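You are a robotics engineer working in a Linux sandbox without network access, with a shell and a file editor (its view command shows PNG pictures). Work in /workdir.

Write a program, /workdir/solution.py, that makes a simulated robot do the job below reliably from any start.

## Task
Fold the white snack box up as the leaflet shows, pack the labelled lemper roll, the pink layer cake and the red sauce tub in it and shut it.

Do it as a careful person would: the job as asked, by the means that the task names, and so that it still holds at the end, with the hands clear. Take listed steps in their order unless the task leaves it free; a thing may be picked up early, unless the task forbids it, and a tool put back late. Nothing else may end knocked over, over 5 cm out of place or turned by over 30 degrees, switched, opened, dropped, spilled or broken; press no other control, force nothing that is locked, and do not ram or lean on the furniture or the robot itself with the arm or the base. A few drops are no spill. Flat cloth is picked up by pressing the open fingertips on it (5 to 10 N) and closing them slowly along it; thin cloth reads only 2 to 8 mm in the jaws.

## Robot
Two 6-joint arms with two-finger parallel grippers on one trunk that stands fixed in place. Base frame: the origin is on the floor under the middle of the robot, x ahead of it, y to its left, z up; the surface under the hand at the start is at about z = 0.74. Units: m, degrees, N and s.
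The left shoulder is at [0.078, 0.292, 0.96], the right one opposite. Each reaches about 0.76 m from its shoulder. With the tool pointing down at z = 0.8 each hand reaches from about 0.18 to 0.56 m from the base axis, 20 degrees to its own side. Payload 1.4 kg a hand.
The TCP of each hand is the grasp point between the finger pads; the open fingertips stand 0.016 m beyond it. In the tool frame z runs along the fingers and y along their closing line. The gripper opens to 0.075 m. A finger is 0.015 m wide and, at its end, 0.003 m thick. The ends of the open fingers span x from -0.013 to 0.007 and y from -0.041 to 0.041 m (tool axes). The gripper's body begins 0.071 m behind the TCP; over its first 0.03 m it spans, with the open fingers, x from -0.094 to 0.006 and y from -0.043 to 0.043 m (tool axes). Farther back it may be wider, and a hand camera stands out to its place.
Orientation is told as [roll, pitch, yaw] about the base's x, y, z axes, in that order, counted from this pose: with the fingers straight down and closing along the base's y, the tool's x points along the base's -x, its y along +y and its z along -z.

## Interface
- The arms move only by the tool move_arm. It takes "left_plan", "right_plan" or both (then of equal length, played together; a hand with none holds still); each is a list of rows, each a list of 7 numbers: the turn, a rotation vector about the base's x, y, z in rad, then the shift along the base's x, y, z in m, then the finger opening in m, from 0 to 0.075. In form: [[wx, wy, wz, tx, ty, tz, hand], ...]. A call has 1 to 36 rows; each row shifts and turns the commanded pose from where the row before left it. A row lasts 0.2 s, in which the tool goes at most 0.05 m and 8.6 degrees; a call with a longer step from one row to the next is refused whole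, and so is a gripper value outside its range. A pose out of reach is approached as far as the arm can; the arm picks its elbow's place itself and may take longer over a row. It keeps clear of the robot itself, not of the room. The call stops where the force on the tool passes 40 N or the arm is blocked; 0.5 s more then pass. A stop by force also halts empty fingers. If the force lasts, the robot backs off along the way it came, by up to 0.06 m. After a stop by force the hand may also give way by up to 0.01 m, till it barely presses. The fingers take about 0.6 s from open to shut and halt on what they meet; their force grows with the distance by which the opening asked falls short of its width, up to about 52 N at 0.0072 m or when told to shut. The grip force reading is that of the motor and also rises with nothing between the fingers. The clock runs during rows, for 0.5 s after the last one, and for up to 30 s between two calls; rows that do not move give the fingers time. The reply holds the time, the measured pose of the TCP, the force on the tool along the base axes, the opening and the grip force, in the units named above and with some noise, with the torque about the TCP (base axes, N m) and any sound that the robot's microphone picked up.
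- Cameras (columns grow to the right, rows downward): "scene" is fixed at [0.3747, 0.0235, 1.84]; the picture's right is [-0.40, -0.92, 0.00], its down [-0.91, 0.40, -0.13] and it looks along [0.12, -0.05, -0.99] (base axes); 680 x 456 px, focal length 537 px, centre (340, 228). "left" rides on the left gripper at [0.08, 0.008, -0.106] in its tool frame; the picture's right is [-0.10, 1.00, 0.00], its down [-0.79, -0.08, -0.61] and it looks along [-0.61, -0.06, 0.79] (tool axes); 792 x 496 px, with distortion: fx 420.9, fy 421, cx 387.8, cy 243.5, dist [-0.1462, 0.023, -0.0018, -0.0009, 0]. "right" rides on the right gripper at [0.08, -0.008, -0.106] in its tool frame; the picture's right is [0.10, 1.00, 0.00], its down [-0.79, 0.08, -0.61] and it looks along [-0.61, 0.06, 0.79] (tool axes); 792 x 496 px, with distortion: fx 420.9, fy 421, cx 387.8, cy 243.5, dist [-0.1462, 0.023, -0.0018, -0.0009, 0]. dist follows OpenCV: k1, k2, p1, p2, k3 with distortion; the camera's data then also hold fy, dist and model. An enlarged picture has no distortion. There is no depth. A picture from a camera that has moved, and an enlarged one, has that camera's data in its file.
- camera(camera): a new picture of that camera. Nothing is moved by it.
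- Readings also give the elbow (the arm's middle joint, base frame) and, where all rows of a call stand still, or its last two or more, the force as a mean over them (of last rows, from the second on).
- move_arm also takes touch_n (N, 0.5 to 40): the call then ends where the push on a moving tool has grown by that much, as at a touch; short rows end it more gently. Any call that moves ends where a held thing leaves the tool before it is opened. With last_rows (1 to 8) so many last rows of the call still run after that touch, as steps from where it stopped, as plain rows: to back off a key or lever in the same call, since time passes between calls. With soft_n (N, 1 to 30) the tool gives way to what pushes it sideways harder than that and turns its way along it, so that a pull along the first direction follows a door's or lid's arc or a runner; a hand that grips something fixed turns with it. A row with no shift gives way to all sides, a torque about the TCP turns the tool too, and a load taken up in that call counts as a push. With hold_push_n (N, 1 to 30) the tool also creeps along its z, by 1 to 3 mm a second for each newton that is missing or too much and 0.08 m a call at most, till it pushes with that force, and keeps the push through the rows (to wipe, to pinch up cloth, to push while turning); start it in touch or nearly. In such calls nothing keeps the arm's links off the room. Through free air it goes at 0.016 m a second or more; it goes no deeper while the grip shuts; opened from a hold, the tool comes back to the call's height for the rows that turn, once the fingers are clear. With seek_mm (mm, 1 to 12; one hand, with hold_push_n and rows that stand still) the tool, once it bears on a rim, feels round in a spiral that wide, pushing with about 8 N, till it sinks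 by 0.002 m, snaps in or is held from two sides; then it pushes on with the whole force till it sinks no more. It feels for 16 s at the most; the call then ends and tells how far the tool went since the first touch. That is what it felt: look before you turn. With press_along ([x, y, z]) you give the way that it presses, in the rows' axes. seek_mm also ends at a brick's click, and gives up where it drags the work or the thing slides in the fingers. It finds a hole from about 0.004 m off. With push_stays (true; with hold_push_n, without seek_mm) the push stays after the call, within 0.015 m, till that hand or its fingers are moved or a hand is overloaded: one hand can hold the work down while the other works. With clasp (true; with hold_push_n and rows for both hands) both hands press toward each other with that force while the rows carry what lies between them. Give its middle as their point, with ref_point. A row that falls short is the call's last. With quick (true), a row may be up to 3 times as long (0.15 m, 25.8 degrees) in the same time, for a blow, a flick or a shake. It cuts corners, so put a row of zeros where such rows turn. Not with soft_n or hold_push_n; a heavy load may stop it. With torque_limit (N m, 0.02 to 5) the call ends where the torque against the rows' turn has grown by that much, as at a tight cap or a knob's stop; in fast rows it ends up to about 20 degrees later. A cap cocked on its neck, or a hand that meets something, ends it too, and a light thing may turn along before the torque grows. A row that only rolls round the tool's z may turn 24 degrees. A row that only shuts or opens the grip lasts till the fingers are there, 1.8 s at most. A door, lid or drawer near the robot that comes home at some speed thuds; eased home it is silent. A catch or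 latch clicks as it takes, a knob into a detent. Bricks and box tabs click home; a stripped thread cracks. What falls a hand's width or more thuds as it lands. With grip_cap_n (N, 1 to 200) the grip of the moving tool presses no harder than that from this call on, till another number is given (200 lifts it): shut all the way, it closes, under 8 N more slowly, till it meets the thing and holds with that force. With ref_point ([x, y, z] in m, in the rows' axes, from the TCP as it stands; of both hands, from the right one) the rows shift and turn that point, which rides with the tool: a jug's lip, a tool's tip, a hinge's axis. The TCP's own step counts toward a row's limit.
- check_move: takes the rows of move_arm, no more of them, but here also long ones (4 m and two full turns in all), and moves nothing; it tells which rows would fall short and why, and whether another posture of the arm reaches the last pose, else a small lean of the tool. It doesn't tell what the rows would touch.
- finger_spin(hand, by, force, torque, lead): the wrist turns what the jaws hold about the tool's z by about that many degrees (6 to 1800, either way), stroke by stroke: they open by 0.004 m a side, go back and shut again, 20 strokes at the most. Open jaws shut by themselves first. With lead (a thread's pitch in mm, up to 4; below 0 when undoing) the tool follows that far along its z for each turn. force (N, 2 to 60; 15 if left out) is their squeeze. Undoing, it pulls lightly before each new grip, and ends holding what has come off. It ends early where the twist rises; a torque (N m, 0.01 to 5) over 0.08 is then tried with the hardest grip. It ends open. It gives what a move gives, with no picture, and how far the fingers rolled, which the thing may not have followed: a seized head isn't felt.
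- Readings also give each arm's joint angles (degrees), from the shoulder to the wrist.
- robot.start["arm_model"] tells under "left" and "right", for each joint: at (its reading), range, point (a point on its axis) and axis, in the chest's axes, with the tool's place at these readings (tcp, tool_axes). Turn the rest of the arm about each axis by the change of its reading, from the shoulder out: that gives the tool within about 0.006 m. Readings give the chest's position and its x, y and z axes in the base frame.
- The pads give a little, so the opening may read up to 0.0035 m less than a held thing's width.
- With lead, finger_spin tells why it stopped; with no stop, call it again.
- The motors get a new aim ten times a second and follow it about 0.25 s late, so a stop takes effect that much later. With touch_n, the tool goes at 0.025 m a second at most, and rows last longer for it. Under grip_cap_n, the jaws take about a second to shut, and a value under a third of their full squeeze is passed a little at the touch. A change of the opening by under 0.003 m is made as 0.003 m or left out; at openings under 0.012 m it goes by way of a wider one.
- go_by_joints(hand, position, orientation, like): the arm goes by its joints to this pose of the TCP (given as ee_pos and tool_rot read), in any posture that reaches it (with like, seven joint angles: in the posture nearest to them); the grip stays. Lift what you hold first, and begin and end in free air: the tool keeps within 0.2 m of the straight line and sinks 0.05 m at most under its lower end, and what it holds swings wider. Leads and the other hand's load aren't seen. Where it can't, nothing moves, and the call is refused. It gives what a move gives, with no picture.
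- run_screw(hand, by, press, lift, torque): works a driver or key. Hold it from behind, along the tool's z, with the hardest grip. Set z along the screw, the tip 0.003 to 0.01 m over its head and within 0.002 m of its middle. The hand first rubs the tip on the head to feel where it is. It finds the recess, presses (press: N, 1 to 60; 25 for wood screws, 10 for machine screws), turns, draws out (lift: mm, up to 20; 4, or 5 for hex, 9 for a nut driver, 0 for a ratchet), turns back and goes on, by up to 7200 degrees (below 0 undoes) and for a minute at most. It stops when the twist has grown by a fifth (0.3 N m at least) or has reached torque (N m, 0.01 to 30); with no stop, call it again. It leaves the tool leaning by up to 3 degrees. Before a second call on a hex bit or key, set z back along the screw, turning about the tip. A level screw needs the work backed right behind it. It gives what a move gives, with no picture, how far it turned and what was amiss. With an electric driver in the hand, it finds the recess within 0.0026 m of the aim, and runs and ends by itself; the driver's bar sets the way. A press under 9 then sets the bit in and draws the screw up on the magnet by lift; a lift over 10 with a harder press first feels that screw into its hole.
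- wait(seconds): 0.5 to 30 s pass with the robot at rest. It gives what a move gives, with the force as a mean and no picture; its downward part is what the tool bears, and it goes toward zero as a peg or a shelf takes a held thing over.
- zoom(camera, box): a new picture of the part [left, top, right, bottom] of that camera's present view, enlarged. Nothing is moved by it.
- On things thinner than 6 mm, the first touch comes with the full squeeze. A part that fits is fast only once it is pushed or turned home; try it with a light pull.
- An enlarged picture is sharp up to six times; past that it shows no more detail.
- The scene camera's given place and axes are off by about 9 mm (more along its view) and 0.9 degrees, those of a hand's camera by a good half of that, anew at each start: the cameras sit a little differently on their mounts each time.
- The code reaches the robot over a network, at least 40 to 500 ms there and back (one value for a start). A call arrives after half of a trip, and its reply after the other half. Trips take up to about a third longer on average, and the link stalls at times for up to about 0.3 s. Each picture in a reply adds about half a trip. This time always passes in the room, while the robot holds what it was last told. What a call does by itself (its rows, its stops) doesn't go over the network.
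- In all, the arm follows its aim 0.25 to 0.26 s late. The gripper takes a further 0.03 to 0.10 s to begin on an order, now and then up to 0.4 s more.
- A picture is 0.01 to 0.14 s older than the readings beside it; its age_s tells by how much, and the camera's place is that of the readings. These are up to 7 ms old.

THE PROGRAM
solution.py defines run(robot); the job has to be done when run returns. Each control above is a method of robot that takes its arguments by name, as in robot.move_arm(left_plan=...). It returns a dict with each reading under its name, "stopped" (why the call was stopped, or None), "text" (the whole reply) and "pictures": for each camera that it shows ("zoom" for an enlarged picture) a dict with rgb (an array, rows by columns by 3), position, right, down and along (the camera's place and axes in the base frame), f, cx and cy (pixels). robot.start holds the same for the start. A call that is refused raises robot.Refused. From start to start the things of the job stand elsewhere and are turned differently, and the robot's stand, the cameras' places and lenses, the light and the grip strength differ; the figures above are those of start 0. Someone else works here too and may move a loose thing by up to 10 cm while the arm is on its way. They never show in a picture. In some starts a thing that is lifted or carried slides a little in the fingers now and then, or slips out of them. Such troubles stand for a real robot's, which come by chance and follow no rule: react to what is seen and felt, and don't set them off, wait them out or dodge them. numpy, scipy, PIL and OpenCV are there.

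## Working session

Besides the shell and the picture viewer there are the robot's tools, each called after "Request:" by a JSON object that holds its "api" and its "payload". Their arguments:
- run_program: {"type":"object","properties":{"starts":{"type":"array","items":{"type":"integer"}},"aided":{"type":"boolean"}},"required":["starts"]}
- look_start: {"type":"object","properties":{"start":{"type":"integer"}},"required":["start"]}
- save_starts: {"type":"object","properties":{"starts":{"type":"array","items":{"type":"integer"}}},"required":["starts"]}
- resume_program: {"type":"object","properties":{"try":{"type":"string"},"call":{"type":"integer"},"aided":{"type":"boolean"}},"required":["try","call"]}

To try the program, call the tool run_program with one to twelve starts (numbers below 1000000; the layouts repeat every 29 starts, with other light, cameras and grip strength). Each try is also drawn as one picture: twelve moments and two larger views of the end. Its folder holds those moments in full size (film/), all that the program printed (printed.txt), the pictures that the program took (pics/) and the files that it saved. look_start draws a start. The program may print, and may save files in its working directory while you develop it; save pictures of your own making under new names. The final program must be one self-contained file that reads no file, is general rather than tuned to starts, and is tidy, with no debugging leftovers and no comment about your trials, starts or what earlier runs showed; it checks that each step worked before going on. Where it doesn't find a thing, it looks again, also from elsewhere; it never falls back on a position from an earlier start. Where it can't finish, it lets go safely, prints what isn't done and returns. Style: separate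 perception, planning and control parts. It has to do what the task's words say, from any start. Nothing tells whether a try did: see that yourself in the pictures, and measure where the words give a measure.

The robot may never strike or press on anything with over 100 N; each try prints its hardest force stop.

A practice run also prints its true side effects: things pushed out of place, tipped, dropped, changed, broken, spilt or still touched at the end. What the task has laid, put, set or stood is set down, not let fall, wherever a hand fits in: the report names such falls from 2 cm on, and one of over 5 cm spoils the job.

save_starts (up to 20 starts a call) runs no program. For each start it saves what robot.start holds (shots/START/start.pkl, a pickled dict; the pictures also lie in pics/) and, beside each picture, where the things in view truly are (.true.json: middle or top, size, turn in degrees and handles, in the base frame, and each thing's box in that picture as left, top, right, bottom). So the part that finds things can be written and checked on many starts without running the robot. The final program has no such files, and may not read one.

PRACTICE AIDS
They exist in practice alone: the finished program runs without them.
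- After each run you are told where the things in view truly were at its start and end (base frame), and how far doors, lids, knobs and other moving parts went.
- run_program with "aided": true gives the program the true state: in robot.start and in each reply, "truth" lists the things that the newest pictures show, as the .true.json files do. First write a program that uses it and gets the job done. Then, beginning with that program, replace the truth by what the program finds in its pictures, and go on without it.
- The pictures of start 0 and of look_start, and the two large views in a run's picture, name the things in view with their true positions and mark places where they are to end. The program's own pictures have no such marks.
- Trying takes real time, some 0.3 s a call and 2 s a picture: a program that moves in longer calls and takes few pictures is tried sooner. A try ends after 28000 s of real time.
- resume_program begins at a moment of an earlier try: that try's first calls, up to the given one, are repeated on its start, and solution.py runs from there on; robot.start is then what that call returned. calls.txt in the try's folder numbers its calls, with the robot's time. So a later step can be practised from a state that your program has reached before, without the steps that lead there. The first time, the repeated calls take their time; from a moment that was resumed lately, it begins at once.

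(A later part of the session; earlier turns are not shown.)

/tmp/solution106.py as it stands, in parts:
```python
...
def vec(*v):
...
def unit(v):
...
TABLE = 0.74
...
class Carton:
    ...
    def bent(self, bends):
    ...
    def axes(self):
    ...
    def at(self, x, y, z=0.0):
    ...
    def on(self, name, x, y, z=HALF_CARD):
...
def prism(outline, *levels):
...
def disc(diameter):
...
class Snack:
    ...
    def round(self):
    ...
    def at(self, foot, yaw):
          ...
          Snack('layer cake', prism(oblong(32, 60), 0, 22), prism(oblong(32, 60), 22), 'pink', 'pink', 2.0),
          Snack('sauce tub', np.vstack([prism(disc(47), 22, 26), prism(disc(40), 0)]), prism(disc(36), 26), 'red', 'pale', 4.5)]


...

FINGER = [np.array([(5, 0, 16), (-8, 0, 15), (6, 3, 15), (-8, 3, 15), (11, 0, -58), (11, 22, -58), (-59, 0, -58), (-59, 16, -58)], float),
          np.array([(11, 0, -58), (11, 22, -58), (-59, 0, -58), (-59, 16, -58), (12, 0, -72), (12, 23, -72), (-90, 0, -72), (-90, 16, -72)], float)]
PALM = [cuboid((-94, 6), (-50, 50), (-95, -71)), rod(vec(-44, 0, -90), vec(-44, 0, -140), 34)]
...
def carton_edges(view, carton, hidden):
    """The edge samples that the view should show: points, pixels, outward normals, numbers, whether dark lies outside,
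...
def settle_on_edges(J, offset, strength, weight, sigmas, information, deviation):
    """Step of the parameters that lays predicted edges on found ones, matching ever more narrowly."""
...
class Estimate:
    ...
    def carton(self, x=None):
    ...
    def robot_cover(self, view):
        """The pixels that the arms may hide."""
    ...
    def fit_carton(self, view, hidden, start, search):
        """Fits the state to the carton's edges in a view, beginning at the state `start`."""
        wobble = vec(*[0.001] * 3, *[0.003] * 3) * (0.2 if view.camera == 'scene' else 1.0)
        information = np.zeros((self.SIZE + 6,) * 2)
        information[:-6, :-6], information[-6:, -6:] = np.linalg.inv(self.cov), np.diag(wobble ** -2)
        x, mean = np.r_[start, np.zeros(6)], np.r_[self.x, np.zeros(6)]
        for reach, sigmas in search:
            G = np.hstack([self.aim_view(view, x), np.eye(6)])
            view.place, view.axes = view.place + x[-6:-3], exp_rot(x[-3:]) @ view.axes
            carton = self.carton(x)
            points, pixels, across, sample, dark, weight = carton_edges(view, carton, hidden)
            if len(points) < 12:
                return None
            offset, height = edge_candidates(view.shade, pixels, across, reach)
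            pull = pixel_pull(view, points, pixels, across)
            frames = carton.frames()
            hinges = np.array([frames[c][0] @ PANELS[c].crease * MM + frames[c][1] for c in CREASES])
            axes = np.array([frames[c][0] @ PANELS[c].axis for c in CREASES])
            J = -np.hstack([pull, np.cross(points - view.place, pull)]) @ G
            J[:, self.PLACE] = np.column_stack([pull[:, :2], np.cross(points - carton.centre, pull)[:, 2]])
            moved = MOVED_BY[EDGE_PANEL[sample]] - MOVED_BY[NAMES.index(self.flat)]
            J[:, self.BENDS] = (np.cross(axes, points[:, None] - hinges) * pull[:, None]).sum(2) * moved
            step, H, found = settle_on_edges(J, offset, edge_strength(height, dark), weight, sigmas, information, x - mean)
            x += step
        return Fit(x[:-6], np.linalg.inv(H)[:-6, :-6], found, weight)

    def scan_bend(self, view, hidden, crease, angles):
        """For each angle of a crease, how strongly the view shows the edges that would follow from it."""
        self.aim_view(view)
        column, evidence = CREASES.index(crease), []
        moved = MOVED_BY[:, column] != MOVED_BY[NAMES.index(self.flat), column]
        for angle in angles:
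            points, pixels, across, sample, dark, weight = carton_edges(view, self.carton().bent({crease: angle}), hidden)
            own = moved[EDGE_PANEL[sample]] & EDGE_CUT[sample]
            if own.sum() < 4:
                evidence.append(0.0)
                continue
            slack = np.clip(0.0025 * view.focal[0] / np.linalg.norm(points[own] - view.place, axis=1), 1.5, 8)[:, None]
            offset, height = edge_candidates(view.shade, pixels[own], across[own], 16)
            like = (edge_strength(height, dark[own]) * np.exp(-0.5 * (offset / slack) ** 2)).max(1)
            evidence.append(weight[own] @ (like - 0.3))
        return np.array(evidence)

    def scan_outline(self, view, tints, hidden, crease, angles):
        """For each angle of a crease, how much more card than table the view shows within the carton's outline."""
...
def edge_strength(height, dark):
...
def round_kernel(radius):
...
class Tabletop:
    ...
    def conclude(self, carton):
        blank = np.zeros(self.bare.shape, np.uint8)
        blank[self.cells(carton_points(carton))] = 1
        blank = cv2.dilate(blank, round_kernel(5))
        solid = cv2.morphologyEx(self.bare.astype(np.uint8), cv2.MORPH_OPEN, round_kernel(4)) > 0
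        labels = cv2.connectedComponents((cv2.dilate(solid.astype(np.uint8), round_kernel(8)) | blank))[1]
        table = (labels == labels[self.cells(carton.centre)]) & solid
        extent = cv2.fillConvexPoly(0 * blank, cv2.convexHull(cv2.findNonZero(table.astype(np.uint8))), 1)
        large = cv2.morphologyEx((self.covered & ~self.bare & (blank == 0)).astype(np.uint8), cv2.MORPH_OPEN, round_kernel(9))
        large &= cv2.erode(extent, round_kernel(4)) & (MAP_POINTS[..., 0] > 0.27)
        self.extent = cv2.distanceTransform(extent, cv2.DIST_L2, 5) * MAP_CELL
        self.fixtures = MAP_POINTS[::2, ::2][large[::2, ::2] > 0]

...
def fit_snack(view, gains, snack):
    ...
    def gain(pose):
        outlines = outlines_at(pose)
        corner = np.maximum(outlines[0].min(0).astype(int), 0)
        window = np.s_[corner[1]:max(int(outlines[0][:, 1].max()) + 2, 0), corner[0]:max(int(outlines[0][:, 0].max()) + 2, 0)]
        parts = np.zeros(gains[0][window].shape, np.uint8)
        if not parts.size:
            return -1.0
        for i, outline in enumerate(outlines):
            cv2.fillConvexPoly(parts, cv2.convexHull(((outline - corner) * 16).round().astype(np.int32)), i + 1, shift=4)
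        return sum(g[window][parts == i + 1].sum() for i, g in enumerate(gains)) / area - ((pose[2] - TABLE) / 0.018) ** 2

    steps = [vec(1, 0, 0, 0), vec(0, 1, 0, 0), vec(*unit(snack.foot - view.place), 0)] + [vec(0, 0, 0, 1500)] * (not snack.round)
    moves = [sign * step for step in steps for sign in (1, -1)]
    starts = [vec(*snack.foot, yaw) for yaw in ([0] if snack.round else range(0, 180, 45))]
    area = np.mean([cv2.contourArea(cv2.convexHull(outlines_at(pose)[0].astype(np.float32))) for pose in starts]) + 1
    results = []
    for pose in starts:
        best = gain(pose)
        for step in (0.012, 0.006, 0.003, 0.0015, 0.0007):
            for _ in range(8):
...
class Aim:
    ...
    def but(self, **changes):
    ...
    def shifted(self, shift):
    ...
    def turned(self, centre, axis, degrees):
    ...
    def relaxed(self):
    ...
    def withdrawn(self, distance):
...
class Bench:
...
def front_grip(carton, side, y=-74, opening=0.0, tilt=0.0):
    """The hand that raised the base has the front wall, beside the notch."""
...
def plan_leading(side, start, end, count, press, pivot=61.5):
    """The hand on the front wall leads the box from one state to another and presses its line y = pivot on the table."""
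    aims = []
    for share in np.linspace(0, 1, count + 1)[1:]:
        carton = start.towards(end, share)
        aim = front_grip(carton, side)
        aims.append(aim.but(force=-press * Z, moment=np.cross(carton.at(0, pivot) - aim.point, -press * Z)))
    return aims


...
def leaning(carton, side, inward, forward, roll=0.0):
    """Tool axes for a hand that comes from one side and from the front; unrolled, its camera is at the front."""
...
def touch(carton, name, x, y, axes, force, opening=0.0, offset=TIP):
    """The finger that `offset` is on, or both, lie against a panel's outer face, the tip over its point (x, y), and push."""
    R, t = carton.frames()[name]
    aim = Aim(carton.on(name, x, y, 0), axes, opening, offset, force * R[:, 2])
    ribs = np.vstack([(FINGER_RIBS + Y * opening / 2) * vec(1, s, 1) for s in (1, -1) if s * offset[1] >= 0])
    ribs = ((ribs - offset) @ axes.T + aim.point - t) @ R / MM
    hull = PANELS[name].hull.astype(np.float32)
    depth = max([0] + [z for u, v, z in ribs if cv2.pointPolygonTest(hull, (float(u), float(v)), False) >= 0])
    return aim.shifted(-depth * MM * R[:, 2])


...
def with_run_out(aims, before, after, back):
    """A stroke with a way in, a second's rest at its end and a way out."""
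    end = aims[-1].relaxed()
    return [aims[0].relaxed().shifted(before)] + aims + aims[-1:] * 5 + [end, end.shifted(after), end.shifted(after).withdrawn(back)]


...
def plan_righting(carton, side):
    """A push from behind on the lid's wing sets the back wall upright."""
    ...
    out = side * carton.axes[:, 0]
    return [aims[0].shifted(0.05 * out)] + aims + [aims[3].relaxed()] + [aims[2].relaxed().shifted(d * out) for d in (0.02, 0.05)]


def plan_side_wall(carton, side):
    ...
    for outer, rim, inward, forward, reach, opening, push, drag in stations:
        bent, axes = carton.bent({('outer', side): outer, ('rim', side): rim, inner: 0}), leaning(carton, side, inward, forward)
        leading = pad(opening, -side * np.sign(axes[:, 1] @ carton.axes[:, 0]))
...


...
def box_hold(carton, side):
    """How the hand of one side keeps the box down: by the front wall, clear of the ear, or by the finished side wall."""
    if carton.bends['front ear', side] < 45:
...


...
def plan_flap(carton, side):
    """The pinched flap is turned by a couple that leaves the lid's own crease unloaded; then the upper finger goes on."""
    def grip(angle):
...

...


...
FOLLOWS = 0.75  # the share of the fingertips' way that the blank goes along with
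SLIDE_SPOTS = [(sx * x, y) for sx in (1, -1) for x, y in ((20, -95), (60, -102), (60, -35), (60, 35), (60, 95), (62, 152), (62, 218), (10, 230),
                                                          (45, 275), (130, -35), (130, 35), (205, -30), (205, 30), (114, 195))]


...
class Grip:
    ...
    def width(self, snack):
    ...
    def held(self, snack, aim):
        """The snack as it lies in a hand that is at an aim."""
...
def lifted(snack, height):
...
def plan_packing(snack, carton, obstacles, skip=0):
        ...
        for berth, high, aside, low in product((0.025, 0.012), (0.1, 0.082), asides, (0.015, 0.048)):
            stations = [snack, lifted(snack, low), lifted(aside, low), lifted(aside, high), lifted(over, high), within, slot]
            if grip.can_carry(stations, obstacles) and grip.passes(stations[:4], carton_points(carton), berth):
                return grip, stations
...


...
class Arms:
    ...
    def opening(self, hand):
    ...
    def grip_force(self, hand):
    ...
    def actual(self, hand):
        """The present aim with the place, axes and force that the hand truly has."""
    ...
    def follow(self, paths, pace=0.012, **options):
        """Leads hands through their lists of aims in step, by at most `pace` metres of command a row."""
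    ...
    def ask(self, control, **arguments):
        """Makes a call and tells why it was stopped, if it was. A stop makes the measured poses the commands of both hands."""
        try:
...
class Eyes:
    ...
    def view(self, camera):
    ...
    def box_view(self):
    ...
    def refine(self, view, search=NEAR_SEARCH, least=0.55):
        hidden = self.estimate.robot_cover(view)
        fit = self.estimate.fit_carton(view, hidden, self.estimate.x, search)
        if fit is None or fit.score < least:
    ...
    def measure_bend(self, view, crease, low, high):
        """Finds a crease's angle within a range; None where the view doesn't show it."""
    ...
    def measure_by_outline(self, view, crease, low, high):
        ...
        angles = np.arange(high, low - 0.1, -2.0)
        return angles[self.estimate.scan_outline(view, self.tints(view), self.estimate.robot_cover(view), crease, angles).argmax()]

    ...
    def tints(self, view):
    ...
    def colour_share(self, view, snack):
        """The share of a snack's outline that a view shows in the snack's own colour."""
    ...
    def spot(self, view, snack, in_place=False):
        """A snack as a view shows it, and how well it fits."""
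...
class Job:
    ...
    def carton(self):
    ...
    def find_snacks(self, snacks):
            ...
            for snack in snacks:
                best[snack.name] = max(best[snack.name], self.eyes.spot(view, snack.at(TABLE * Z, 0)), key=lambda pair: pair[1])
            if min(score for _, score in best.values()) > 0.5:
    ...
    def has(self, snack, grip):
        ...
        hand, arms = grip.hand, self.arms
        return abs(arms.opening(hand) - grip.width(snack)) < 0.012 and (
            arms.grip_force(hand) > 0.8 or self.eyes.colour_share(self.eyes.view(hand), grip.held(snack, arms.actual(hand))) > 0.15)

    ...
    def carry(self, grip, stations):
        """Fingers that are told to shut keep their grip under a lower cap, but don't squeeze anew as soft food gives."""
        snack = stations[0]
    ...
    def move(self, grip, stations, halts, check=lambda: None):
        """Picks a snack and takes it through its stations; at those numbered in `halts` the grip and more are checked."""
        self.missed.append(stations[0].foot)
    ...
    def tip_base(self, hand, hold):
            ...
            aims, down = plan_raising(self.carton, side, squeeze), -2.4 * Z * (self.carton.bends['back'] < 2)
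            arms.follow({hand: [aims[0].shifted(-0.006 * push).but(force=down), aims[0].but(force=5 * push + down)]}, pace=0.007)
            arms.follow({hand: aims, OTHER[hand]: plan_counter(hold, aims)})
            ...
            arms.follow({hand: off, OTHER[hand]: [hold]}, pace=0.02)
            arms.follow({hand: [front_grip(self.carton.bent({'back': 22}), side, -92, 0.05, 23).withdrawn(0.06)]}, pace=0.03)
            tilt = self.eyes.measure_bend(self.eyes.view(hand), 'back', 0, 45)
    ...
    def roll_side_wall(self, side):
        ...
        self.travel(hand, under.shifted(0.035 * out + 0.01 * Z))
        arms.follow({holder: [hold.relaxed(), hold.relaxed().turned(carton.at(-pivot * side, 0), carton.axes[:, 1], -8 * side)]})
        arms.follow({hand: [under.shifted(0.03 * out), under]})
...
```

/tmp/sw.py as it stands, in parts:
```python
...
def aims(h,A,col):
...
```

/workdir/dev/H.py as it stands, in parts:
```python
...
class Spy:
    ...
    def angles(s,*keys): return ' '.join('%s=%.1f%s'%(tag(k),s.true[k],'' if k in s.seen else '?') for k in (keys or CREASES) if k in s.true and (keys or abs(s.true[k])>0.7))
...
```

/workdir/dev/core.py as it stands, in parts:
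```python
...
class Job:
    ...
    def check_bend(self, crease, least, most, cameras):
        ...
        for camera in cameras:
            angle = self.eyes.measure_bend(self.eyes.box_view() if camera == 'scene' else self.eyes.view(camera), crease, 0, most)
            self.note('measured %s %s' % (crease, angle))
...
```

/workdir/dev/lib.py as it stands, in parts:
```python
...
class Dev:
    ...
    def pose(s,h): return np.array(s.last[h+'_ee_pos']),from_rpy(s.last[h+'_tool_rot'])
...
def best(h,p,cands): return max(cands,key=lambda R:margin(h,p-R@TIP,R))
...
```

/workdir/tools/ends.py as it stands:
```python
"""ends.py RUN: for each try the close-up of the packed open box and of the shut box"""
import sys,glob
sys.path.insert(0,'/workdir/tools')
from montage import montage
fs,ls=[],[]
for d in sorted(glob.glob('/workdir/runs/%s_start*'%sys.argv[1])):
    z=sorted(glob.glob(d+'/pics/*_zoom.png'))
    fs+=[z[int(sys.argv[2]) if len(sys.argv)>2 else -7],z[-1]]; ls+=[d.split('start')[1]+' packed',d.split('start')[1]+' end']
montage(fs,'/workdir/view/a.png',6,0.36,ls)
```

```bash
cd /workdir && python3 - <<'E'
import sys,re,glob; sys.path.insert(0,'/workdir/tools')
def sub(k,old,new):
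    f=glob.glob('/workdir/src/%s_*.py'%k)[0]; t=open(f).read()
    pat=r'\s+'.join(map(re.escape,old.split())); m=re.findall(pat,t); assert len(m)==1,(len(m),old)
    open(f,'w').write(re.sub(pat,lambda _:new,t))
sub('b',"prism(disc(40), 0)]), prism(disc(36), 26), 'red', 'pale', 4.5)]","prism(disc(40), 0)]),\n                prism(disc(36), 26), 'red', 'pale', 4.5)]")
sub('b',"""FINGER = [np.array([(5, 0, 16), (-8, 0, 15), (6, 3, 15), (-8, 3, 15), (11, 0, -58), (11, 22, -58), (-59, 0, -58), (-59, 16, -58)], float),
np.array([(11, 0, -58), (11, 22, -58), (-59, 0, -58), (-59, 16, -58), (12, 0, -72), (12, 23, -72), (-90, 0, -72), (-90, 16, -72)], float)]""",
"""FINGER_SECTIONS = np.array([[(5, 0, 16), (-8, 0, 15), (6, 3, 15), (-8, 3, 15)],
                            [(11, 0, -58), (11, 22, -58), (-59, 0, -58), (-59, 16, -58)],
                            [(12, 0, -72), (12, 23, -72), (-90, 0, -72), (-90, 16, -72)]], float)
FINGER = [np.vstack(FINGER_SECTIONS[:2]), np.vstack(FINGER_SECTIONS[1:])]""")
sub('c',"points, pixels, across, sample, dark, weight = carton_edges(view, self.carton().bent({crease: angle}), hidden)",
"bent = self.carton().bent({crease: angle})\n            points, pixels, across, sample, dark, weight = carton_edges(view, bent, hidden)")
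sub('c',"step, H, found = settle_on_edges(J, offset, edge_strength(height, dark), weight, sigmas, information, x - mean)",
"strength = edge_strength(height, dark)\n            step, H, found = settle_on_edges(J, offset, strength, weight, sigmas, information, x - mean)")
sub('c',"large = cv2.morphologyEx((self.covered & ~self.bare & (blank == 0)).astype(np.uint8), cv2.MORPH_OPEN, round_kernel(9))",
"things = self.covered & ~self.bare & (blank == 0)\n        large = cv2.morphologyEx(things.astype(np.uint8), cv2.MORPH_OPEN, round_kernel(9))")
sub('c',"""window = np.s_[corner[1]:max(int(outlines[0][:, 1].max()) + 2, 0), corner[0]:max(int(outlines[0][:, 0].max()) + 2, 0)]""",
"end = np.maximum(outlines[0].max(0).astype(int) + 2, 0)\n        window = np.s_[corner[1]:end[1], corner[0]:end[0]]")
sub('c',"cv2.fillConvexPoly(parts, cv2.convexHull(((outline - corner) * 16).round().astype(np.int32)), i + 1, shift=4)",
"hull = cv2.convexHull(((outline - corner) * 16).round().astype(np.int32))\n            cv2.fillConvexPoly(parts, hull, i + 1, shift=4)")
sub('c',"return sum(g[window][parts == i + 1].sum() for i, g in enumerate(gains)) / area - ((pose[2] - TABLE) / 0.018) ** 2",
"covered = sum(g[window][parts == i + 1].sum() for i, g in enumerate(gains))\n        return covered / area - ((pose[2] - TABLE) / 0.018) ** 2")
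sub('c',"steps = [vec(1, 0, 0, 0), vec(0, 1, 0, 0), vec(*unit(snack.foot - view.place), 0)] + [vec(0, 0, 0, 1500)] * (not snack.round)",
"steps = [vec(*way, 0) for way in (X, Y, unit(snack.foot - view.place))] + [vec(0, 0, 0, 1500)] * (not snack.round)")
sub('d',"""SLIDE_SPOTS = [(sx * x, y) for sx in (1, -1) for x, y in ((20, -95), (60, -102), (60, -35), (60, 35), (60, 95), (62, 152), (62, 218), (10, 230),
(45, 275), (130, -35), (130, 35), (205, -30), (205, 30), (114, 195))]""",
"""SLIDE_SPOTS = [(sx * x, y) for sx in (1, -1)
               for x, y in ((20, -95), (60, -102), (60, -35), (60, 35), (60, 95), (62, 152), (62, 218),
                            (10, 230), (45, 275), (130, -35), (130, 35), (205, -30), (205, 30), (114, 195))]""")
sub('d',"stations = [snack, lifted(snack, low), lifted(aside, low), lifted(aside, high), lifted(over, high), within, slot]",
"stations = [snack, lifted(snack, low), lifted(aside, low), lifted(aside, high),\n                        lifted(over, high), within, slot]")
sub('d',"bent, axes = carton.bent({('outer', side): outer, ('rim', side): rim, inner: 0}), leaning(carton, side, inward, forward)",
"bent = carton.bent({('outer', side): outer, ('rim', side): rim, inner: 0})\n        axes = leaning(carton, side, inward, forward)")
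sub('d',"How the hand of one side keeps the box down: by the front wall, clear of the ear, or by the finished side wall.","How a hand keeps the box down: by the front wall, clear of the ear, or by its side's finished wall.")
sub('d',"The finger that `offset` is on, or both, lie against a panel's outer face, the tip over its point (x, y), and push.","The finger that `offset` is on, or both, push on a panel's outer face, with the tip over its point (x, y).")
sub('d',"The hand on the front wall leads the box from one state to another and presses its line y = pivot on the table.","The hand on the front wall leads the box from one state to another and presses its line y = pivot down.")
sub('d',"The pinched flap is turned by a couple that leaves the lid's own crease unloaded; then the upper finger goes on.","The pinched flap is turned by a couple that leaves the lid's crease unloaded; then the upper finger goes on.")
sub('d',"return [aims[0].relaxed().shifted(before)] + aims + aims[-1:] * 5 + [end, end.shifted(after), end.shifted(after).withdrawn(back)]",
"way_out = [end, end.shifted(after), end.shifted(after).withdrawn(back)]\n    return [aims[0].relaxed().shifted(before)] + aims + aims[-1:] * 5 + way_out")
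sub('d',"return [aims[0].shifted(0.05 * out)] + aims + [aims[3].relaxed()] + [aims[2].relaxed().shifted(d * out) for d in (0.02, 0.05)]",
"way_out = [aims[3].relaxed()] + [aims[2].relaxed().shifted(d * out) for d in (0.02, 0.05)]\n    return [aims[0].shifted(0.05 * out)] + aims + way_out")
sub('e',"Makes a call and tells why it was stopped, if it was. A stop makes the measured poses the commands of both hands.","Makes a call and tells why it was stopped, if it was. A stop makes both measured poses the commands.")
sub('f',"return angles[self.estimate.scan_outline(view, self.tints(view), self.estimate.robot_cover(view), crease, angles).argmax()]",
"hidden = self.estimate.robot_cover(view)\n        return angles[self.estimate.scan_outline(view, self.tints(view), hidden, crease, angles).argmax()]")
sub('g',"Fingers that are told to shut keep their grip under a lower cap, but don't squeeze anew as soft food gives.","Fingers told to shut keep their grip under a lower cap, but don't squeeze anew as soft food gives.")
sub('g',"Picks a snack and takes it through its stations; at those numbered in `halts` the grip and more are checked.","Picks a snack and takes it through its stations; at those in `halts` the grip and more are checked.")
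sub('g',"angle = self.eyes.measure_bend(self.eyes.box_view() if camera == 'scene' else self.eyes.view(camera), crease, 0, most)",
"view = self.eyes.box_view() if camera == 'scene' else self.eyes.view(camera)\n            angle = self.eyes.measure_bend(view, crease, 0, most)")
sub('g',"""return abs(arms.opening(hand) - grip.width(snack)) < 0.012 and (
arms.grip_force(hand) > 0.8 or self.eyes.colour_share(self.eyes.view(hand), grip.held(snack, arms.actual(hand))) > 0.15)""",
"""held = grip.held(snack, arms.actual(hand))
        return abs(arms.opening(hand) - grip.width(snack)) < 0.012 and (
            arms.grip_force(hand) > 0.8 or self.eyes.colour_share(self.eyes.view(hand), held) > 0.15)""")
sub('g',"arms.follow({hand: [aims[0].shifted(-0.006 * push).but(force=down), aims[0].but(force=5 * push + down)]}, pace=0.007)",
"to_edge = [aims[0].shifted(-0.006 * push).but(force=down), aims[0].but(force=5 * push + down)]\n            arms.follow({hand: to_edge}, pace=0.007)")
sub('g',"arms.follow({hand: [front_grip(self.carton.bent({'back': 22}), side, -92, 0.05, 23).withdrawn(0.06)]}, pace=0.03)",
"facing_edge = front_grip(self.carton.bent({'back': 22}), side, -92, 0.05, 23).withdrawn(0.06)\n            arms.follow({hand: [facing_edge]}, pace=0.03)")
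sub('g',"arms.follow({holder: [hold.relaxed(), hold.relaxed().turned(carton.at(-pivot * side, 0), carton.axes[:, 1], -8 * side)]})",
"tipped = hold.relaxed().turned(carton.at(-pivot * side, 0), carton.axes[:, 1], -8 * side)\n        arms.follow({holder: [hold.relaxed(), tipped]})")
sub('g',"best[snack.name] = max(best[snack.name], self.eyes.spot(view, snack.at(TABLE * Z, 0)), key=lambda pair: pair[1])",
"seen = self.eyes.spot(view, snack.at(TABLE * Z, 0))\n                best[snack.name] = max(best[snack.name], seen, key=lambda pair: pair[1])")
E
python3 tools/build.py final; awk 'length>120 {print FNR": "$0}' solution.py; cp solution.py /tmp/solution109.py; python3 - <<'E'
import sys; sys.path.insert(0,'/workdir'); sys.path.insert(0,'/workdir/dev')
import solution as A, solution106 as B, numpy as np
print(all((a==b).all() for a,b in zip(A.FINGER,B.FINGER)),A.SLIDE_SPOTS==B.SLIDE_SPOTS)
E
```

```text
True True
```

Request:
{"api": "run_program", "payload": {"starts": [212,213,214,215,216,217,218,219,220,221,222,223], "aided": false}}

```text
start 212: the program ran to its end; ended at 732 s after 342 calls; force stops 0; side effects: none; picture: runs/109_start212/film.png
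truly, at the start (base frame, m): white snack box middle [0.399, -0.205, 0.741], turned -91.0 degrees; labelled lemper roll middle [0.585, 0.109, 0.757], turned 100.0 degrees; white snack box inside top [0.403, -0.205, 0.743], turned -91.0 degrees; pink layer cake middle [0.334, 0.12, 0.751], turned -63.0 degrees; red sauce tub middle [0.531, -0.428, 0.753], turned -48.0 degrees; white snack box left front ear middle [0.308, -0.081, 0.741], turned to -0.0 degrees (shut 90.0, open 0.0); white snack box left inner wall middle [0.402, -0.003, 0.741], turned to 0.0 degrees (shut 90.0, open 0.0); white snack box right front ear middle [0.304, -0.326, 0.741], turned to -0.0 degrees (shut 90.0, open 0.0); white snack box left wall top middle [0.402, -0.038, 0.741], turned to 0.0 degrees (shut 90.0, open 0.0); white snack box right outer wall middle [0.397, -0.336, 0.741], turned to 0.0 degrees (shut 90.0, open 0.0); white snack box front wall middle [0.305, -0.204, 0.741], turned to 0.0 degrees (shut 90.0, open 0.0); white snack box left outer wall middle [0.401, -0.074, 0.741], turned to 0.0 degrees (shut 90.0, open 0.0); white snack box right wall top middle [0.396, -0.372, 0.741], turned to 0.0 degrees (shut 90.0, open 0.0); white snack box right inner wall middle [0.396, -0.407, 0.741], turned to 0.0 degrees (shut 90.0, open 0.0); white snack box right back ear middle [0.49, -0.329, 0.741], turned to 0.0 degrees (shut 90.0, open 0.0); white snack box back wall middle [0.493, -0.207, 0.741], turned to -0.0 degrees (shut 90.0, open 0.0)
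truly, at the end (base frame, m): white snack box middle [0.427, -0.003, 0.741], turned -90.0 degrees; white snack box left wall top middle [0.427, 0.092, 0.807], turned to 87.3 degrees (shut 90.0, open 0.0); white snack box left front ear middle [0.392, 0.092, 0.773], turned to 89.5 degrees (shut 90.0, open 0.0); white snack box left outer wall middle [0.427, 0.096, 0.774], turned to 89.6 degrees (shut 90.0, open 0.0); white snack box right wall top middle [0.427, -0.098, 0.807], turned to 87.7 degrees (shut 90.0, open 0.0); white snack box right front ear middle [0.393, -0.098, 0.773], turned to 89.5 degrees (shut 90.0, open 0.0); white snack box left inner wall middle [0.427, 0.088, 0.775], turned to 92.1 degrees (shut 90.0, open 0.0); white snack box left lid wing middle [0.427, 0.083, 0.78], turned to 91.3 degrees (shut 90.0, open 0.0); white snack box right outer wall middle [0.427, -0.102, 0.774], turned to 89.6 degrees (shut 90.0, open 0.0); white snack box right inner wall middle [0.427, -0.094, 0.775], turned to 91.6 degrees (shut 90.0, open 0.0); white snack box right lid wing middle [0.427, -0.089, 0.78], turned to 91.7 degrees (shut 90.0, open 0.0); white snack box front wall middle [0.365, -0.003, 0.774], turned to 89.2 degrees (shut 90.0, open 0.0); white snack box tuck flap middle [0.368, -0.003, 0.773], turned to 88.6 degrees (shut 90.0, open 0.0); white snack box lid middle [0.427, -0.003, 0.804], turned to 91.1 degrees (shut 90.0, open 0.0)
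truly, parts that move: white snack box left front ear turns from 90 (shut) to 0 (open) degrees: -0 at the start, -0 to 91.3 on the way, 89.5 at the end; white snack box left inner wall turns from 90 (shut) to 0 (open) degrees: 0 at the start, 0 to 110.1 on the way, 92.1 at the end; white snack box right front ear turns from 90 (shut) to 0 (open) degrees: -0 at the start, -0 to 91.5 on the way, 89.5 at the end; white snack box left wall top turns from 90 (shut) to 0 (open) degrees: 0 at the start, 0 to 90.4 on the way, 87.3 at the end; white snack box right outer wall turns from 90 (shut) to 0 (open) degrees: 0 at the start, -0.1 to 90.4 on the way, 89.6 at the end; white snack box front wall turns from 90 (shut) to 0 (open) degrees: 0 at the start, -5.9 to 116.9 on the way, 89.2 at the end; white snack box left outer wall turns from 90 (shut) to 0 (open) degrees: 0 at the start, -1.7 to 90 on the way, 89.6 at the end; white snack box right wall top turns from 90 (shut) to 0 (open) degrees: 0 at the start, 0 to 90.2 on the way, 87.7 at the end
The box is folded, packed and shut.

start 213: the program ran to its end; ended at 681 s after 352 calls; force stops 0; side effects: none; picture: runs/109_start213/film.png
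truly, at the start (base frame, m): white snack box middle [0.456, 0.023, 0.741], turned 123.0 degrees; labelled lemper roll middle [0.246, 0.284, 0.757], turned 25.0 degrees; white snack box inside top [0.453, 0.021, 0.743], turned 123.0 degrees; pink layer cake middle [0.537, 0.332, 0.751], turned 115.0 degrees; red sauce tub middle [0.28, -0.288, 0.753], turned 53.0 degrees; white snack box lid middle [0.299, -0.077, 0.741], turned to -0.0 degrees (shut 90.0, open 0.0); white snack box tuck flap middle [0.225, -0.125, 0.741], turned to -0.0 degrees (shut 90.0, open 0.0); white snack box right lid wing middle [0.239, 0.016, 0.741], turned to 0.0 degrees (shut 90.0, open 0.0); white snack box left lid wing middle [0.359, -0.171, 0.741], turned to 0.0 degrees (shut 90.0, open 0.0); white snack box right inner wall middle [0.347, 0.194, 0.741], turned to 0.0 degrees (shut 90.0, open 0.0); white snack box back wall middle [0.377, -0.027, 0.741], turned to -0.0 degrees (shut 90.0, open 0.0); white snack box right wall top middle [0.366, 0.164, 0.741], turned to 0.0 degrees (shut 90.0, open 0.0); white snack box right back ear middle [0.312, 0.077, 0.741], turned to 0.0 degrees (shut 90.0, open 0.0); white snack box right outer wall middle [0.386, 0.134, 0.741], turned to 0.0 degrees (shut 90.0, open 0.0); white snack box left back ear middle [0.444, -0.13, 0.741], turned to 0.0 degrees (shut 90.0, open 0.0); white snack box right front ear middle [0.468, 0.176, 0.741], turned to -0.0 degrees (shut 90.0, open 0.0)
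truly, at the end (base frame, m): white snack box middle [0.422, 0.012, 0.741], turned -86.0 degrees; white snack box left wall top middle [0.415, 0.107, 0.807], turned to 89.3 degrees (shut 90.0, open 0.0); white snack box right wall top middle [0.429, -0.083, 0.807], turned to 88.3 degrees (shut 90.0, open 0.0); white snack box left front ear middle [0.381, 0.104, 0.773], turned to 89.5 degrees (shut 90.0, open 0.0); white snack box left outer wall middle [0.415, 0.11, 0.774], turned to 89.6 degrees (shut 90.0, open 0.0); white snack box right outer wall middle [0.43, -0.086, 0.774], turned to 89.6 degrees (shut 90.0, open 0.0); white snack box left inner wall middle [0.415, 0.103, 0.775], turned to 90.1 degrees (shut 90.0, open 0.0); white snack box right inner wall middle [0.429, -0.079, 0.775], turned to 91.1 degrees (shut 90.0, open 0.0); white snack box left lid wing middle [0.416, 0.099, 0.78], turned to 89.9 degrees (shut 90.0, open 0.0); white snack box right lid wing middle [0.429, -0.075, 0.78], turned to 90.2 degrees (shut 90.0, open 0.0); white snack box front wall middle [0.36, 0.007, 0.774], turned to 89.2 degrees (shut 90.0, open 0.0); white snack box tuck flap middle [0.363, 0.007, 0.773], turned to 88.6 degrees (shut 90.0, open 0.0)
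truly, parts that move: white snack box lid turns from 90 (shut) to 0 (open) degrees: -0 at the start, -4.7 to 91.1 on the way, 91 at the end; white snack box tuck flap turns from 90 (shut) to 0 (open) degrees: -0 at the start, -0 to 132.4 on the way, 88.6 at the end; white snack box right lid wing turns from 90 (shut) to 0 (open) degrees: 0 at the start, 0 to 172 on the way, 90.2 at the end; white snack box left lid wing turns from 90 (shut) to 0 (open) degrees: 0 at the start, 0 to 172 on the way, 89.9 at the end; white snack box right inner wall turns from 90 (shut) to 0 (open) degrees: 0 at the start, -0.1 to 116.9 on the way, 91.1 at the end; white snack box back wall turns from 90 (shut) to 0 (open) degrees: -0 at the start, -0 to 138.8 on the way, 91.2 at the end; white snack box right wall top turns from 90 (shut) to 0 (open) degrees: 0 at the start, 0 to 90.6 on the way, 88.3 at the end; white snack box right back ear turns from 90 (shut) to 0 (open) degrees: 0 at the start, 0 to 119.1 on the way, 89.6 at the end
The box is folded, packed and shut.

start 214: the program ran to its end; ended at 836 s after 372 calls; force stops 0; side effects: none; picture: runs/109_start214/film.png
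truly, at the start (base frame, m): white snack box middle [0.472, -0.197, 0.741], turned -94.0 degrees; labelled lemper roll middle [0.706, 0.162, 0.757], turned 50.0 degrees; white snack box inside top [0.476, -0.197, 0.743], turned -94.0 degrees; pink layer cake middle [0.44, 0.25, 0.751], turned 176.0 degrees; red sauce tub middle [0.369, -0.499, 0.753], turned -14.0 degrees; white snack box right front ear middle [0.371, -0.312, 0.741], turned to -0.0 degrees (shut 90.0, open 0.0); white snack box front wall middle [0.379, -0.19, 0.741], turned to 0.0 degrees (shut 90.0, open 0.0); white snack box right outer wall middle [0.462, -0.327, 0.741], turned to 0.0 degrees (shut 90.0, open 0.0); white snack box right wall top middle [0.46, -0.363, 0.741], turned to 0.0 degrees (shut 90.0, open 0.0); white snack box right inner wall middle [0.457, -0.398, 0.741], turned to 0.0 degrees (shut 90.0, open 0.0); white snack box left front ear middle [0.389, -0.068, 0.741], turned to -0.0 degrees (shut 90.0, open 0.0); white snack box right back ear middle [0.555, -0.326, 0.741], turned to 0.0 degrees (shut 90.0, open 0.0); white snack box back wall middle [0.566, -0.204, 0.741], turned to -0.0 degrees (shut 90.0, open 0.0); white snack box left outer wall middle [0.482, -0.066, 0.741], turned to 0.0 degrees (shut 90.0, open 0.0); white snack box left wall top middle [0.485, -0.03, 0.741], turned to 0.0 degrees (shut 90.0, open 0.0); white snack box left back ear middle [0.574, -0.081, 0.741], turned to 0.0 degrees (shut 90.0, open 0.0)
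truly, at the end (base frame, m): white snack box middle [0.442, 0.006, 0.741], turned -86.0 degrees; white snack box right front ear middle [0.414, -0.092, 0.773], turned to 89.5 degrees (shut 90.0, open 0.0); white snack box right wall top middle [0.448, -0.09, 0.807], turned to 87.9 degrees (shut 90.0, open 0.0); white snack box left wall top middle [0.436, 0.101, 0.807], turned to 89.8 degrees (shut 90.0, open 0.0); white snack box left front ear middle [0.401, 0.098, 0.773], turned to 89.5 degrees (shut 90.0, open 0.0); white snack box right outer wall middle [0.448, -0.093, 0.774], turned to 89.6 degrees (shut 90.0, open 0.0); white snack box left outer wall middle [0.435, 0.104, 0.774], turned to 89.6 degrees (shut 90.0, open 0.0); white snack box right inner wall middle [0.448, -0.086, 0.775], turned to 91.5 degrees (shut 90.0, open 0.0); white snack box left inner wall middle [0.436, 0.097, 0.775], turned to 89.6 degrees (shut 90.0, open 0.0); white snack box right lid wing middle [0.448, -0.08, 0.78], turned to 93.1 degrees (shut 90.0, open 0.0); white snack box left lid wing middle [0.437, 0.092, 0.78], turned to 92.0 degrees (shut 90.0, open 0.0); white snack box front wall middle [0.38, 0.001, 0.774], turned to 89.2 degrees (shut 90.0, open 0.0); white snack box tuck flap middle [0.383, 0.002, 0.773], turned to 88.6 degrees (shut 90.0, open 0.0)
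truly, parts that move: white snack box right front ear turns from 90 (shut) to 0 (open) degrees: -0 at the start, -0 to 92.9 on the way, 89.5 at the end; white snack box front wall turns from 90 (shut) to 0 (open) degrees: 0 at the start, -4.8 to 117.1 on the way, 89.2 at the end; white snack box right outer wall turns from 90 (shut) to 0 (open) degrees: 0 at the start, 0 to 90.3 on the way, 89.6 at the end; white snack box right wall top turns from 90 (shut) to 0 (open) degrees: 0 at the start, -0.1 to 90.1 on the way, 87.9 at the end; white snack box right inner wall turns from 90 (shut) to 0 (open) degrees: 0 at the start, 0 to 113.9 on the way, 91.5 at the end; white snack box left front ear turns from 90 (shut) to 0 (open) degrees: -0 at the start, -0 to 91.2 on the way, 89.5 at the end; white snack box right back ear turns from 90 (shut) to 0 (open) degrees: 0 at the start, -0.3 to 116.6 on the way, 89.5 at the end; white snack box back wall turns from 90 (shut) to 0 (open) degrees: -0 at the start, -0 to 138.9 on the way, 91.2 at the end
Trying again: stopped in row 5 (left hand): the held thing left the tool; the commanded pose is now the measured one.
The box is folded, packed and shut.

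start 215: the program ran to its end; ended at 851 s after 373 calls; force stops 1, the hardest at 40 N; side effects: none; picture: runs/109_start215/film.png
truly, at the start (base frame, m): white snack box middle [0.41, -0.198, 0.741], turned -49.0 degrees; labelled lemper roll middle [0.492, 0.176, 0.757], turned -26.0 degrees; white snack box inside top [0.413, -0.196, 0.743], turned -49.0 degrees; pink layer cake middle [0.258, 0.075, 0.751], turned 73.0 degrees; red sauce tub middle [0.314, -0.522, 0.753], turned 105.0 degrees; white snack box front wall middle [0.339, -0.26, 0.741], turned to 0.0 degrees (shut 90.0, open 0.0); white snack box left inner wall middle [0.277, -0.046, 0.741], turned to 0.0 degrees (shut 90.0, open 0.0); white snack box left wall top middle [0.3, -0.073, 0.741], turned to 0.0 degrees (shut 90.0, open 0.0); white snack box right front ear middle [0.42, -0.352, 0.741], turned to -0.0 degrees (shut 90.0, open 0.0); white snack box left outer wall middle [0.324, -0.1, 0.741], turned to 0.0 degrees (shut 90.0, open 0.0); white snack box left back ear middle [0.399, -0.045, 0.741], turned to 0.0 degrees (shut 90.0, open 0.0); white snack box left front ear middle [0.26, -0.167, 0.741], turned to -0.0 degrees (shut 90.0, open 0.0); white snack box right outer wall middle [0.496, -0.297, 0.741], turned to 0.0 degrees (shut 90.0, open 0.0); white snack box left lid wing middle [0.478, 0.008, 0.741], turned to 0.0 degrees (shut 90.0, open 0.0); white snack box right wall top middle [0.519, -0.324, 0.741], turned to 0.0 degrees (shut 90.0, open 0.0); white snack box right inner wall middle [0.543, -0.351, 0.741], turned to 0.0 degrees (shut 90.0, open 0.0)
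truly, at the end (base frame, m): white snack box middle [0.431, -0.003, 0.741], turned -90.0 degrees; white snack box left wall top middle [0.43, 0.092, 0.807], turned to 87.2 degrees (shut 90.0, open 0.0); white snack box left front ear middle [0.396, 0.091, 0.773], turned to 89.5 degrees (shut 90.0, open 0.0); white snack box right wall top middle [0.432, -0.099, 0.807], turned to 88.1 degrees (shut 90.0, open 0.0); white snack box right front ear middle [0.398, -0.099, 0.773], turned to 89.5 degrees (shut 90.0, open 0.0); white snack box left outer wall middle [0.43, 0.095, 0.774], turned to 89.6 degrees (shut 90.0, open 0.0); white snack box left inner wall middle [0.43, 0.088, 0.775], turned to 92.2 degrees (shut 90.0, open 0.0); white snack box right outer wall middle [0.432, -0.102, 0.774], turned to 89.6 degrees (shut 90.0, open 0.0); white snack box left lid wing middle [0.431, 0.083, 0.78], turned to 91.8 degrees (shut 90.0, open 0.0); white snack box right inner wall middle [0.432, -0.095, 0.775], turned to 91.2 degrees (shut 90.0, open 0.0); white snack box right lid wing middle [0.432, -0.089, 0.78], turned to 92.3 degrees (shut 90.0, open 0.0); white snack box front wall middle [0.369, -0.004, 0.774], turned to 89.2 degrees (shut 90.0, open 0.0); white snack box tuck flap middle [0.372, -0.004, 0.773], turned to 88.6 degrees (shut 90.0, open 0.0); white snack box lid middle [0.431, -0.003, 0.804], turned to 91.1 degrees (shut 90.0, open 0.0)
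truly, parts that move: white snack box front wall turns from 90 (shut) to 0 (open) degrees: 0 at the start, -2.8 to 117.5 on the way, 89.2 at the end; white snack box left inner wall turns from 90 (shut) to 0 (open) degrees: 0 at the start, 0 to 117.8 on the way, 92.2 at the end; white snack box left wall top turns from 90 (shut) to 0 (open) degrees: 0 at the start, 0 to 89.9 on the way, 87.2 at the end; white snack box right front ear turns from 90 (shut) to 0 (open) degrees: -0 at the start, -0 to 91 on the way, 89.5 at the end; white snack box left outer wall turns from 90 (shut) to 0 (open) degrees: 0 at the start, -1.8 to 90.3 on the way, 89.6 at the end; white snack box left back ear turns from 90 (shut) to 0 (open) degrees: 0 at the start, -1.2 to 116 on the way, 89.6 at the end; white snack box left front ear turns from 90 (shut) to 0 (open) degrees: -0 at the start, -0 to 91.4 on the way, 89.5 at the end; white snack box right outer wall turns from 90 (shut) to 0 (open) degrees: 0 at the start, -1.9 to 90 on the way, 89.6 at the end
Trying again: stopped in row 5 (left hand): the held thing left the tool; the commanded pose is now the measured one.
The box is folded, packed and shut.

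start 216: the program ran to its end; ended at 714 s after 354 calls; force stops 1, the hardest at 40 N; side effects: none; picture: runs/109_start216/film.png
truly, at the start (base frame, m): white snack box middle [0.355, -0.19, 0.741], turned -180.0 degrees; labelled lemper roll middle [0.569, 0.079, 0.757], turned -8.0 degrees; white snack box inside top [0.355, -0.194, 0.743], turned -180.0 degrees; pink layer cake middle [0.422, 0.215, 0.751], turned -25.0 degrees; red sauce tub middle [0.399, -0.62, 0.753], turned -3.0 degrees; white snack box back wall middle [0.355, -0.284, 0.741], turned to -0.0 degrees (shut 90.0, open 0.0); white snack box right back ear middle [0.232, -0.283, 0.741], turned to 0.0 degrees (shut 90.0, open 0.0); white snack box right outer wall middle [0.224, -0.19, 0.741], turned to -0.0 degrees (shut 90.0, open 0.0); white snack box lid middle [0.355, -0.376, 0.741], turned to -0.0 degrees (shut 90.0, open 0.0); white snack box right lid wing middle [0.244, -0.377, 0.741], turned to 0.0 degrees (shut 90.0, open 0.0); white snack box right wall top middle [0.188, -0.19, 0.741], turned to -0.0 degrees (shut 90.0, open 0.0); white snack box right inner wall middle [0.153, -0.19, 0.741], turned to -0.0 degrees (shut 90.0, open 0.0); white snack box right front ear middle [0.232, -0.097, 0.741], turned to -0.0 degrees (shut 90.0, open 0.0); white snack box front wall middle [0.355, -0.096, 0.741], turned to 0.0 degrees (shut 90.0, open 0.0); white snack box left back ear middle [0.477, -0.283, 0.741], turned to 0.0 degrees (shut 90.0, open 0.0); white snack box left outer wall middle [0.486, -0.19, 0.741], turned to 0.0 degrees (shut 90.0, open 0.0)
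truly, at the end (base frame, m): white snack box middle [0.432, 0.016, 0.741], turned -86.0 degrees; white snack box left wall top middle [0.425, 0.111, 0.807], turned to 87.7 degrees (shut 90.0, open 0.0); white snack box left outer wall middle [0.425, 0.114, 0.774], turned to 89.6 degrees (shut 90.0, open 0.0); white snack box left inner wall middle [0.425, 0.107, 0.775], turned to 91.7 degrees (shut 90.0, open 0.0); white snack box left lid wing middle [0.426, 0.102, 0.78], turned to 90.2 degrees (shut 90.0, open 0.0); white snack box right wall top middle [0.438, -0.079, 0.807], turned to 87.9 degrees (shut 90.0, open 0.0); white snack box right lid wing middle [0.438, -0.07, 0.78], turned to 91.9 degrees (shut 90.0, open 0.0); white snack box right outer wall middle [0.438, -0.083, 0.774], turned to 89.6 degrees (shut 90.0, open 0.0); white snack box right inner wall middle [0.438, -0.075, 0.775], turned to 91.5 degrees (shut 90.0, open 0.0); white snack box lid middle [0.432, 0.016, 0.804], turned to 91.1 degrees (shut 90.0, open 0.0); white snack box front wall middle [0.37, 0.011, 0.774], turned to 89.2 degrees (shut 90.0, open 0.0); white snack box tuck flap middle [0.373, 0.012, 0.773], turned to 88.6 degrees (shut 90.0, open 0.0)
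truly, parts that move: white snack box back wall turns from 90 (shut) to 0 (open) degrees: -0 at the start, -0 to 138.9 on the way, 91.1 at the end; white snack box right back ear turns from 90 (shut) to 0 (open) degrees: 0 at the start, -0.7 to 118.2 on the way, 89.5 at the end; white snack box right outer wall turns from 90 (shut) to 0 (open) degrees: -0 at the start, -0 to 90.3 on the way, 89.6 at the end; white snack box lid turns from 90 (shut) to 0 (open) degrees: -0 at the start, -4.3 to 91.1 on the way, 91.1 at the end; white snack box right lid wing turns from 90 (shut) to 0 (open) degrees: 0 at the start, 0 to 172 on the way, 91.9 at the end; white snack box right wall top turns from 90 (shut) to 0 (open) degrees: -0 at the start, -0.1 to 90.2 on the way, 87.9 at the end; white snack box right inner wall turns from 90 (shut) to 0 (open) degrees: -0 at the start, -0.1 to 113.1 on the way, 91.5 at the end; white snack box right front ear turns from 90 (shut) to 0 (open) degrees: -0 at the start, -0 to 93.4 on the way, 89.5 at the end
The box is folded, packed and shut.

start 217: the program ran to its end; ended at 642 s after 334 calls; force stops 0; side effects: none; picture: runs/109_start217/film.png
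truly, at the start (base frame, m): white snack box middle [0.368, 0.118, 0.741], turned -148.0 degrees; labelled lemper roll middle [0.306, 0.317, 0.757], turned -152.0 degrees; white snack box inside top [0.37, 0.115, 0.743], turned -148.0 degrees; pink layer cake middle [0.443, 0.348, 0.751], turned -47.0 degrees; red sauce tub middle [0.418, -0.27, 0.753], turned -20.0 degrees; white snack box right back ear middle [0.315, -0.026, 0.741], turned to 0.0 degrees (shut 90.0, open 0.0); white snack box right wall top middle [0.227, 0.029, 0.741], turned to -0.0 degrees (shut 90.0, open 0.0); white snack box right outer wall middle [0.258, 0.048, 0.741], turned to -0.0 degrees (shut 90.0, open 0.0); white snack box right inner wall middle [0.198, 0.01, 0.741], turned to -0.0 degrees (shut 90.0, open 0.0); white snack box right lid wing middle [0.375, -0.1, 0.741], turned to 0.0 degrees (shut 90.0, open 0.0); white snack box back wall middle [0.419, 0.039, 0.741], turned to -0.0 degrees (shut 90.0, open 0.0); white snack box right front ear middle [0.215, 0.131, 0.741], turned to -0.0 degrees (shut 90.0, open 0.0); white snack box front wall middle [0.318, 0.197, 0.741], turned to 0.0 degrees (shut 90.0, open 0.0); white snack box lid middle [0.468, -0.039, 0.741], turned to -0.0 degrees (shut 90.0, open 0.0); white snack box left front ear middle [0.422, 0.262, 0.741], turned to -0.0 degrees (shut 90.0, open 0.0); white snack box tuck flap middle [0.516, -0.114, 0.741], turned to -0.0 degrees (shut 90.0, open 0.0)
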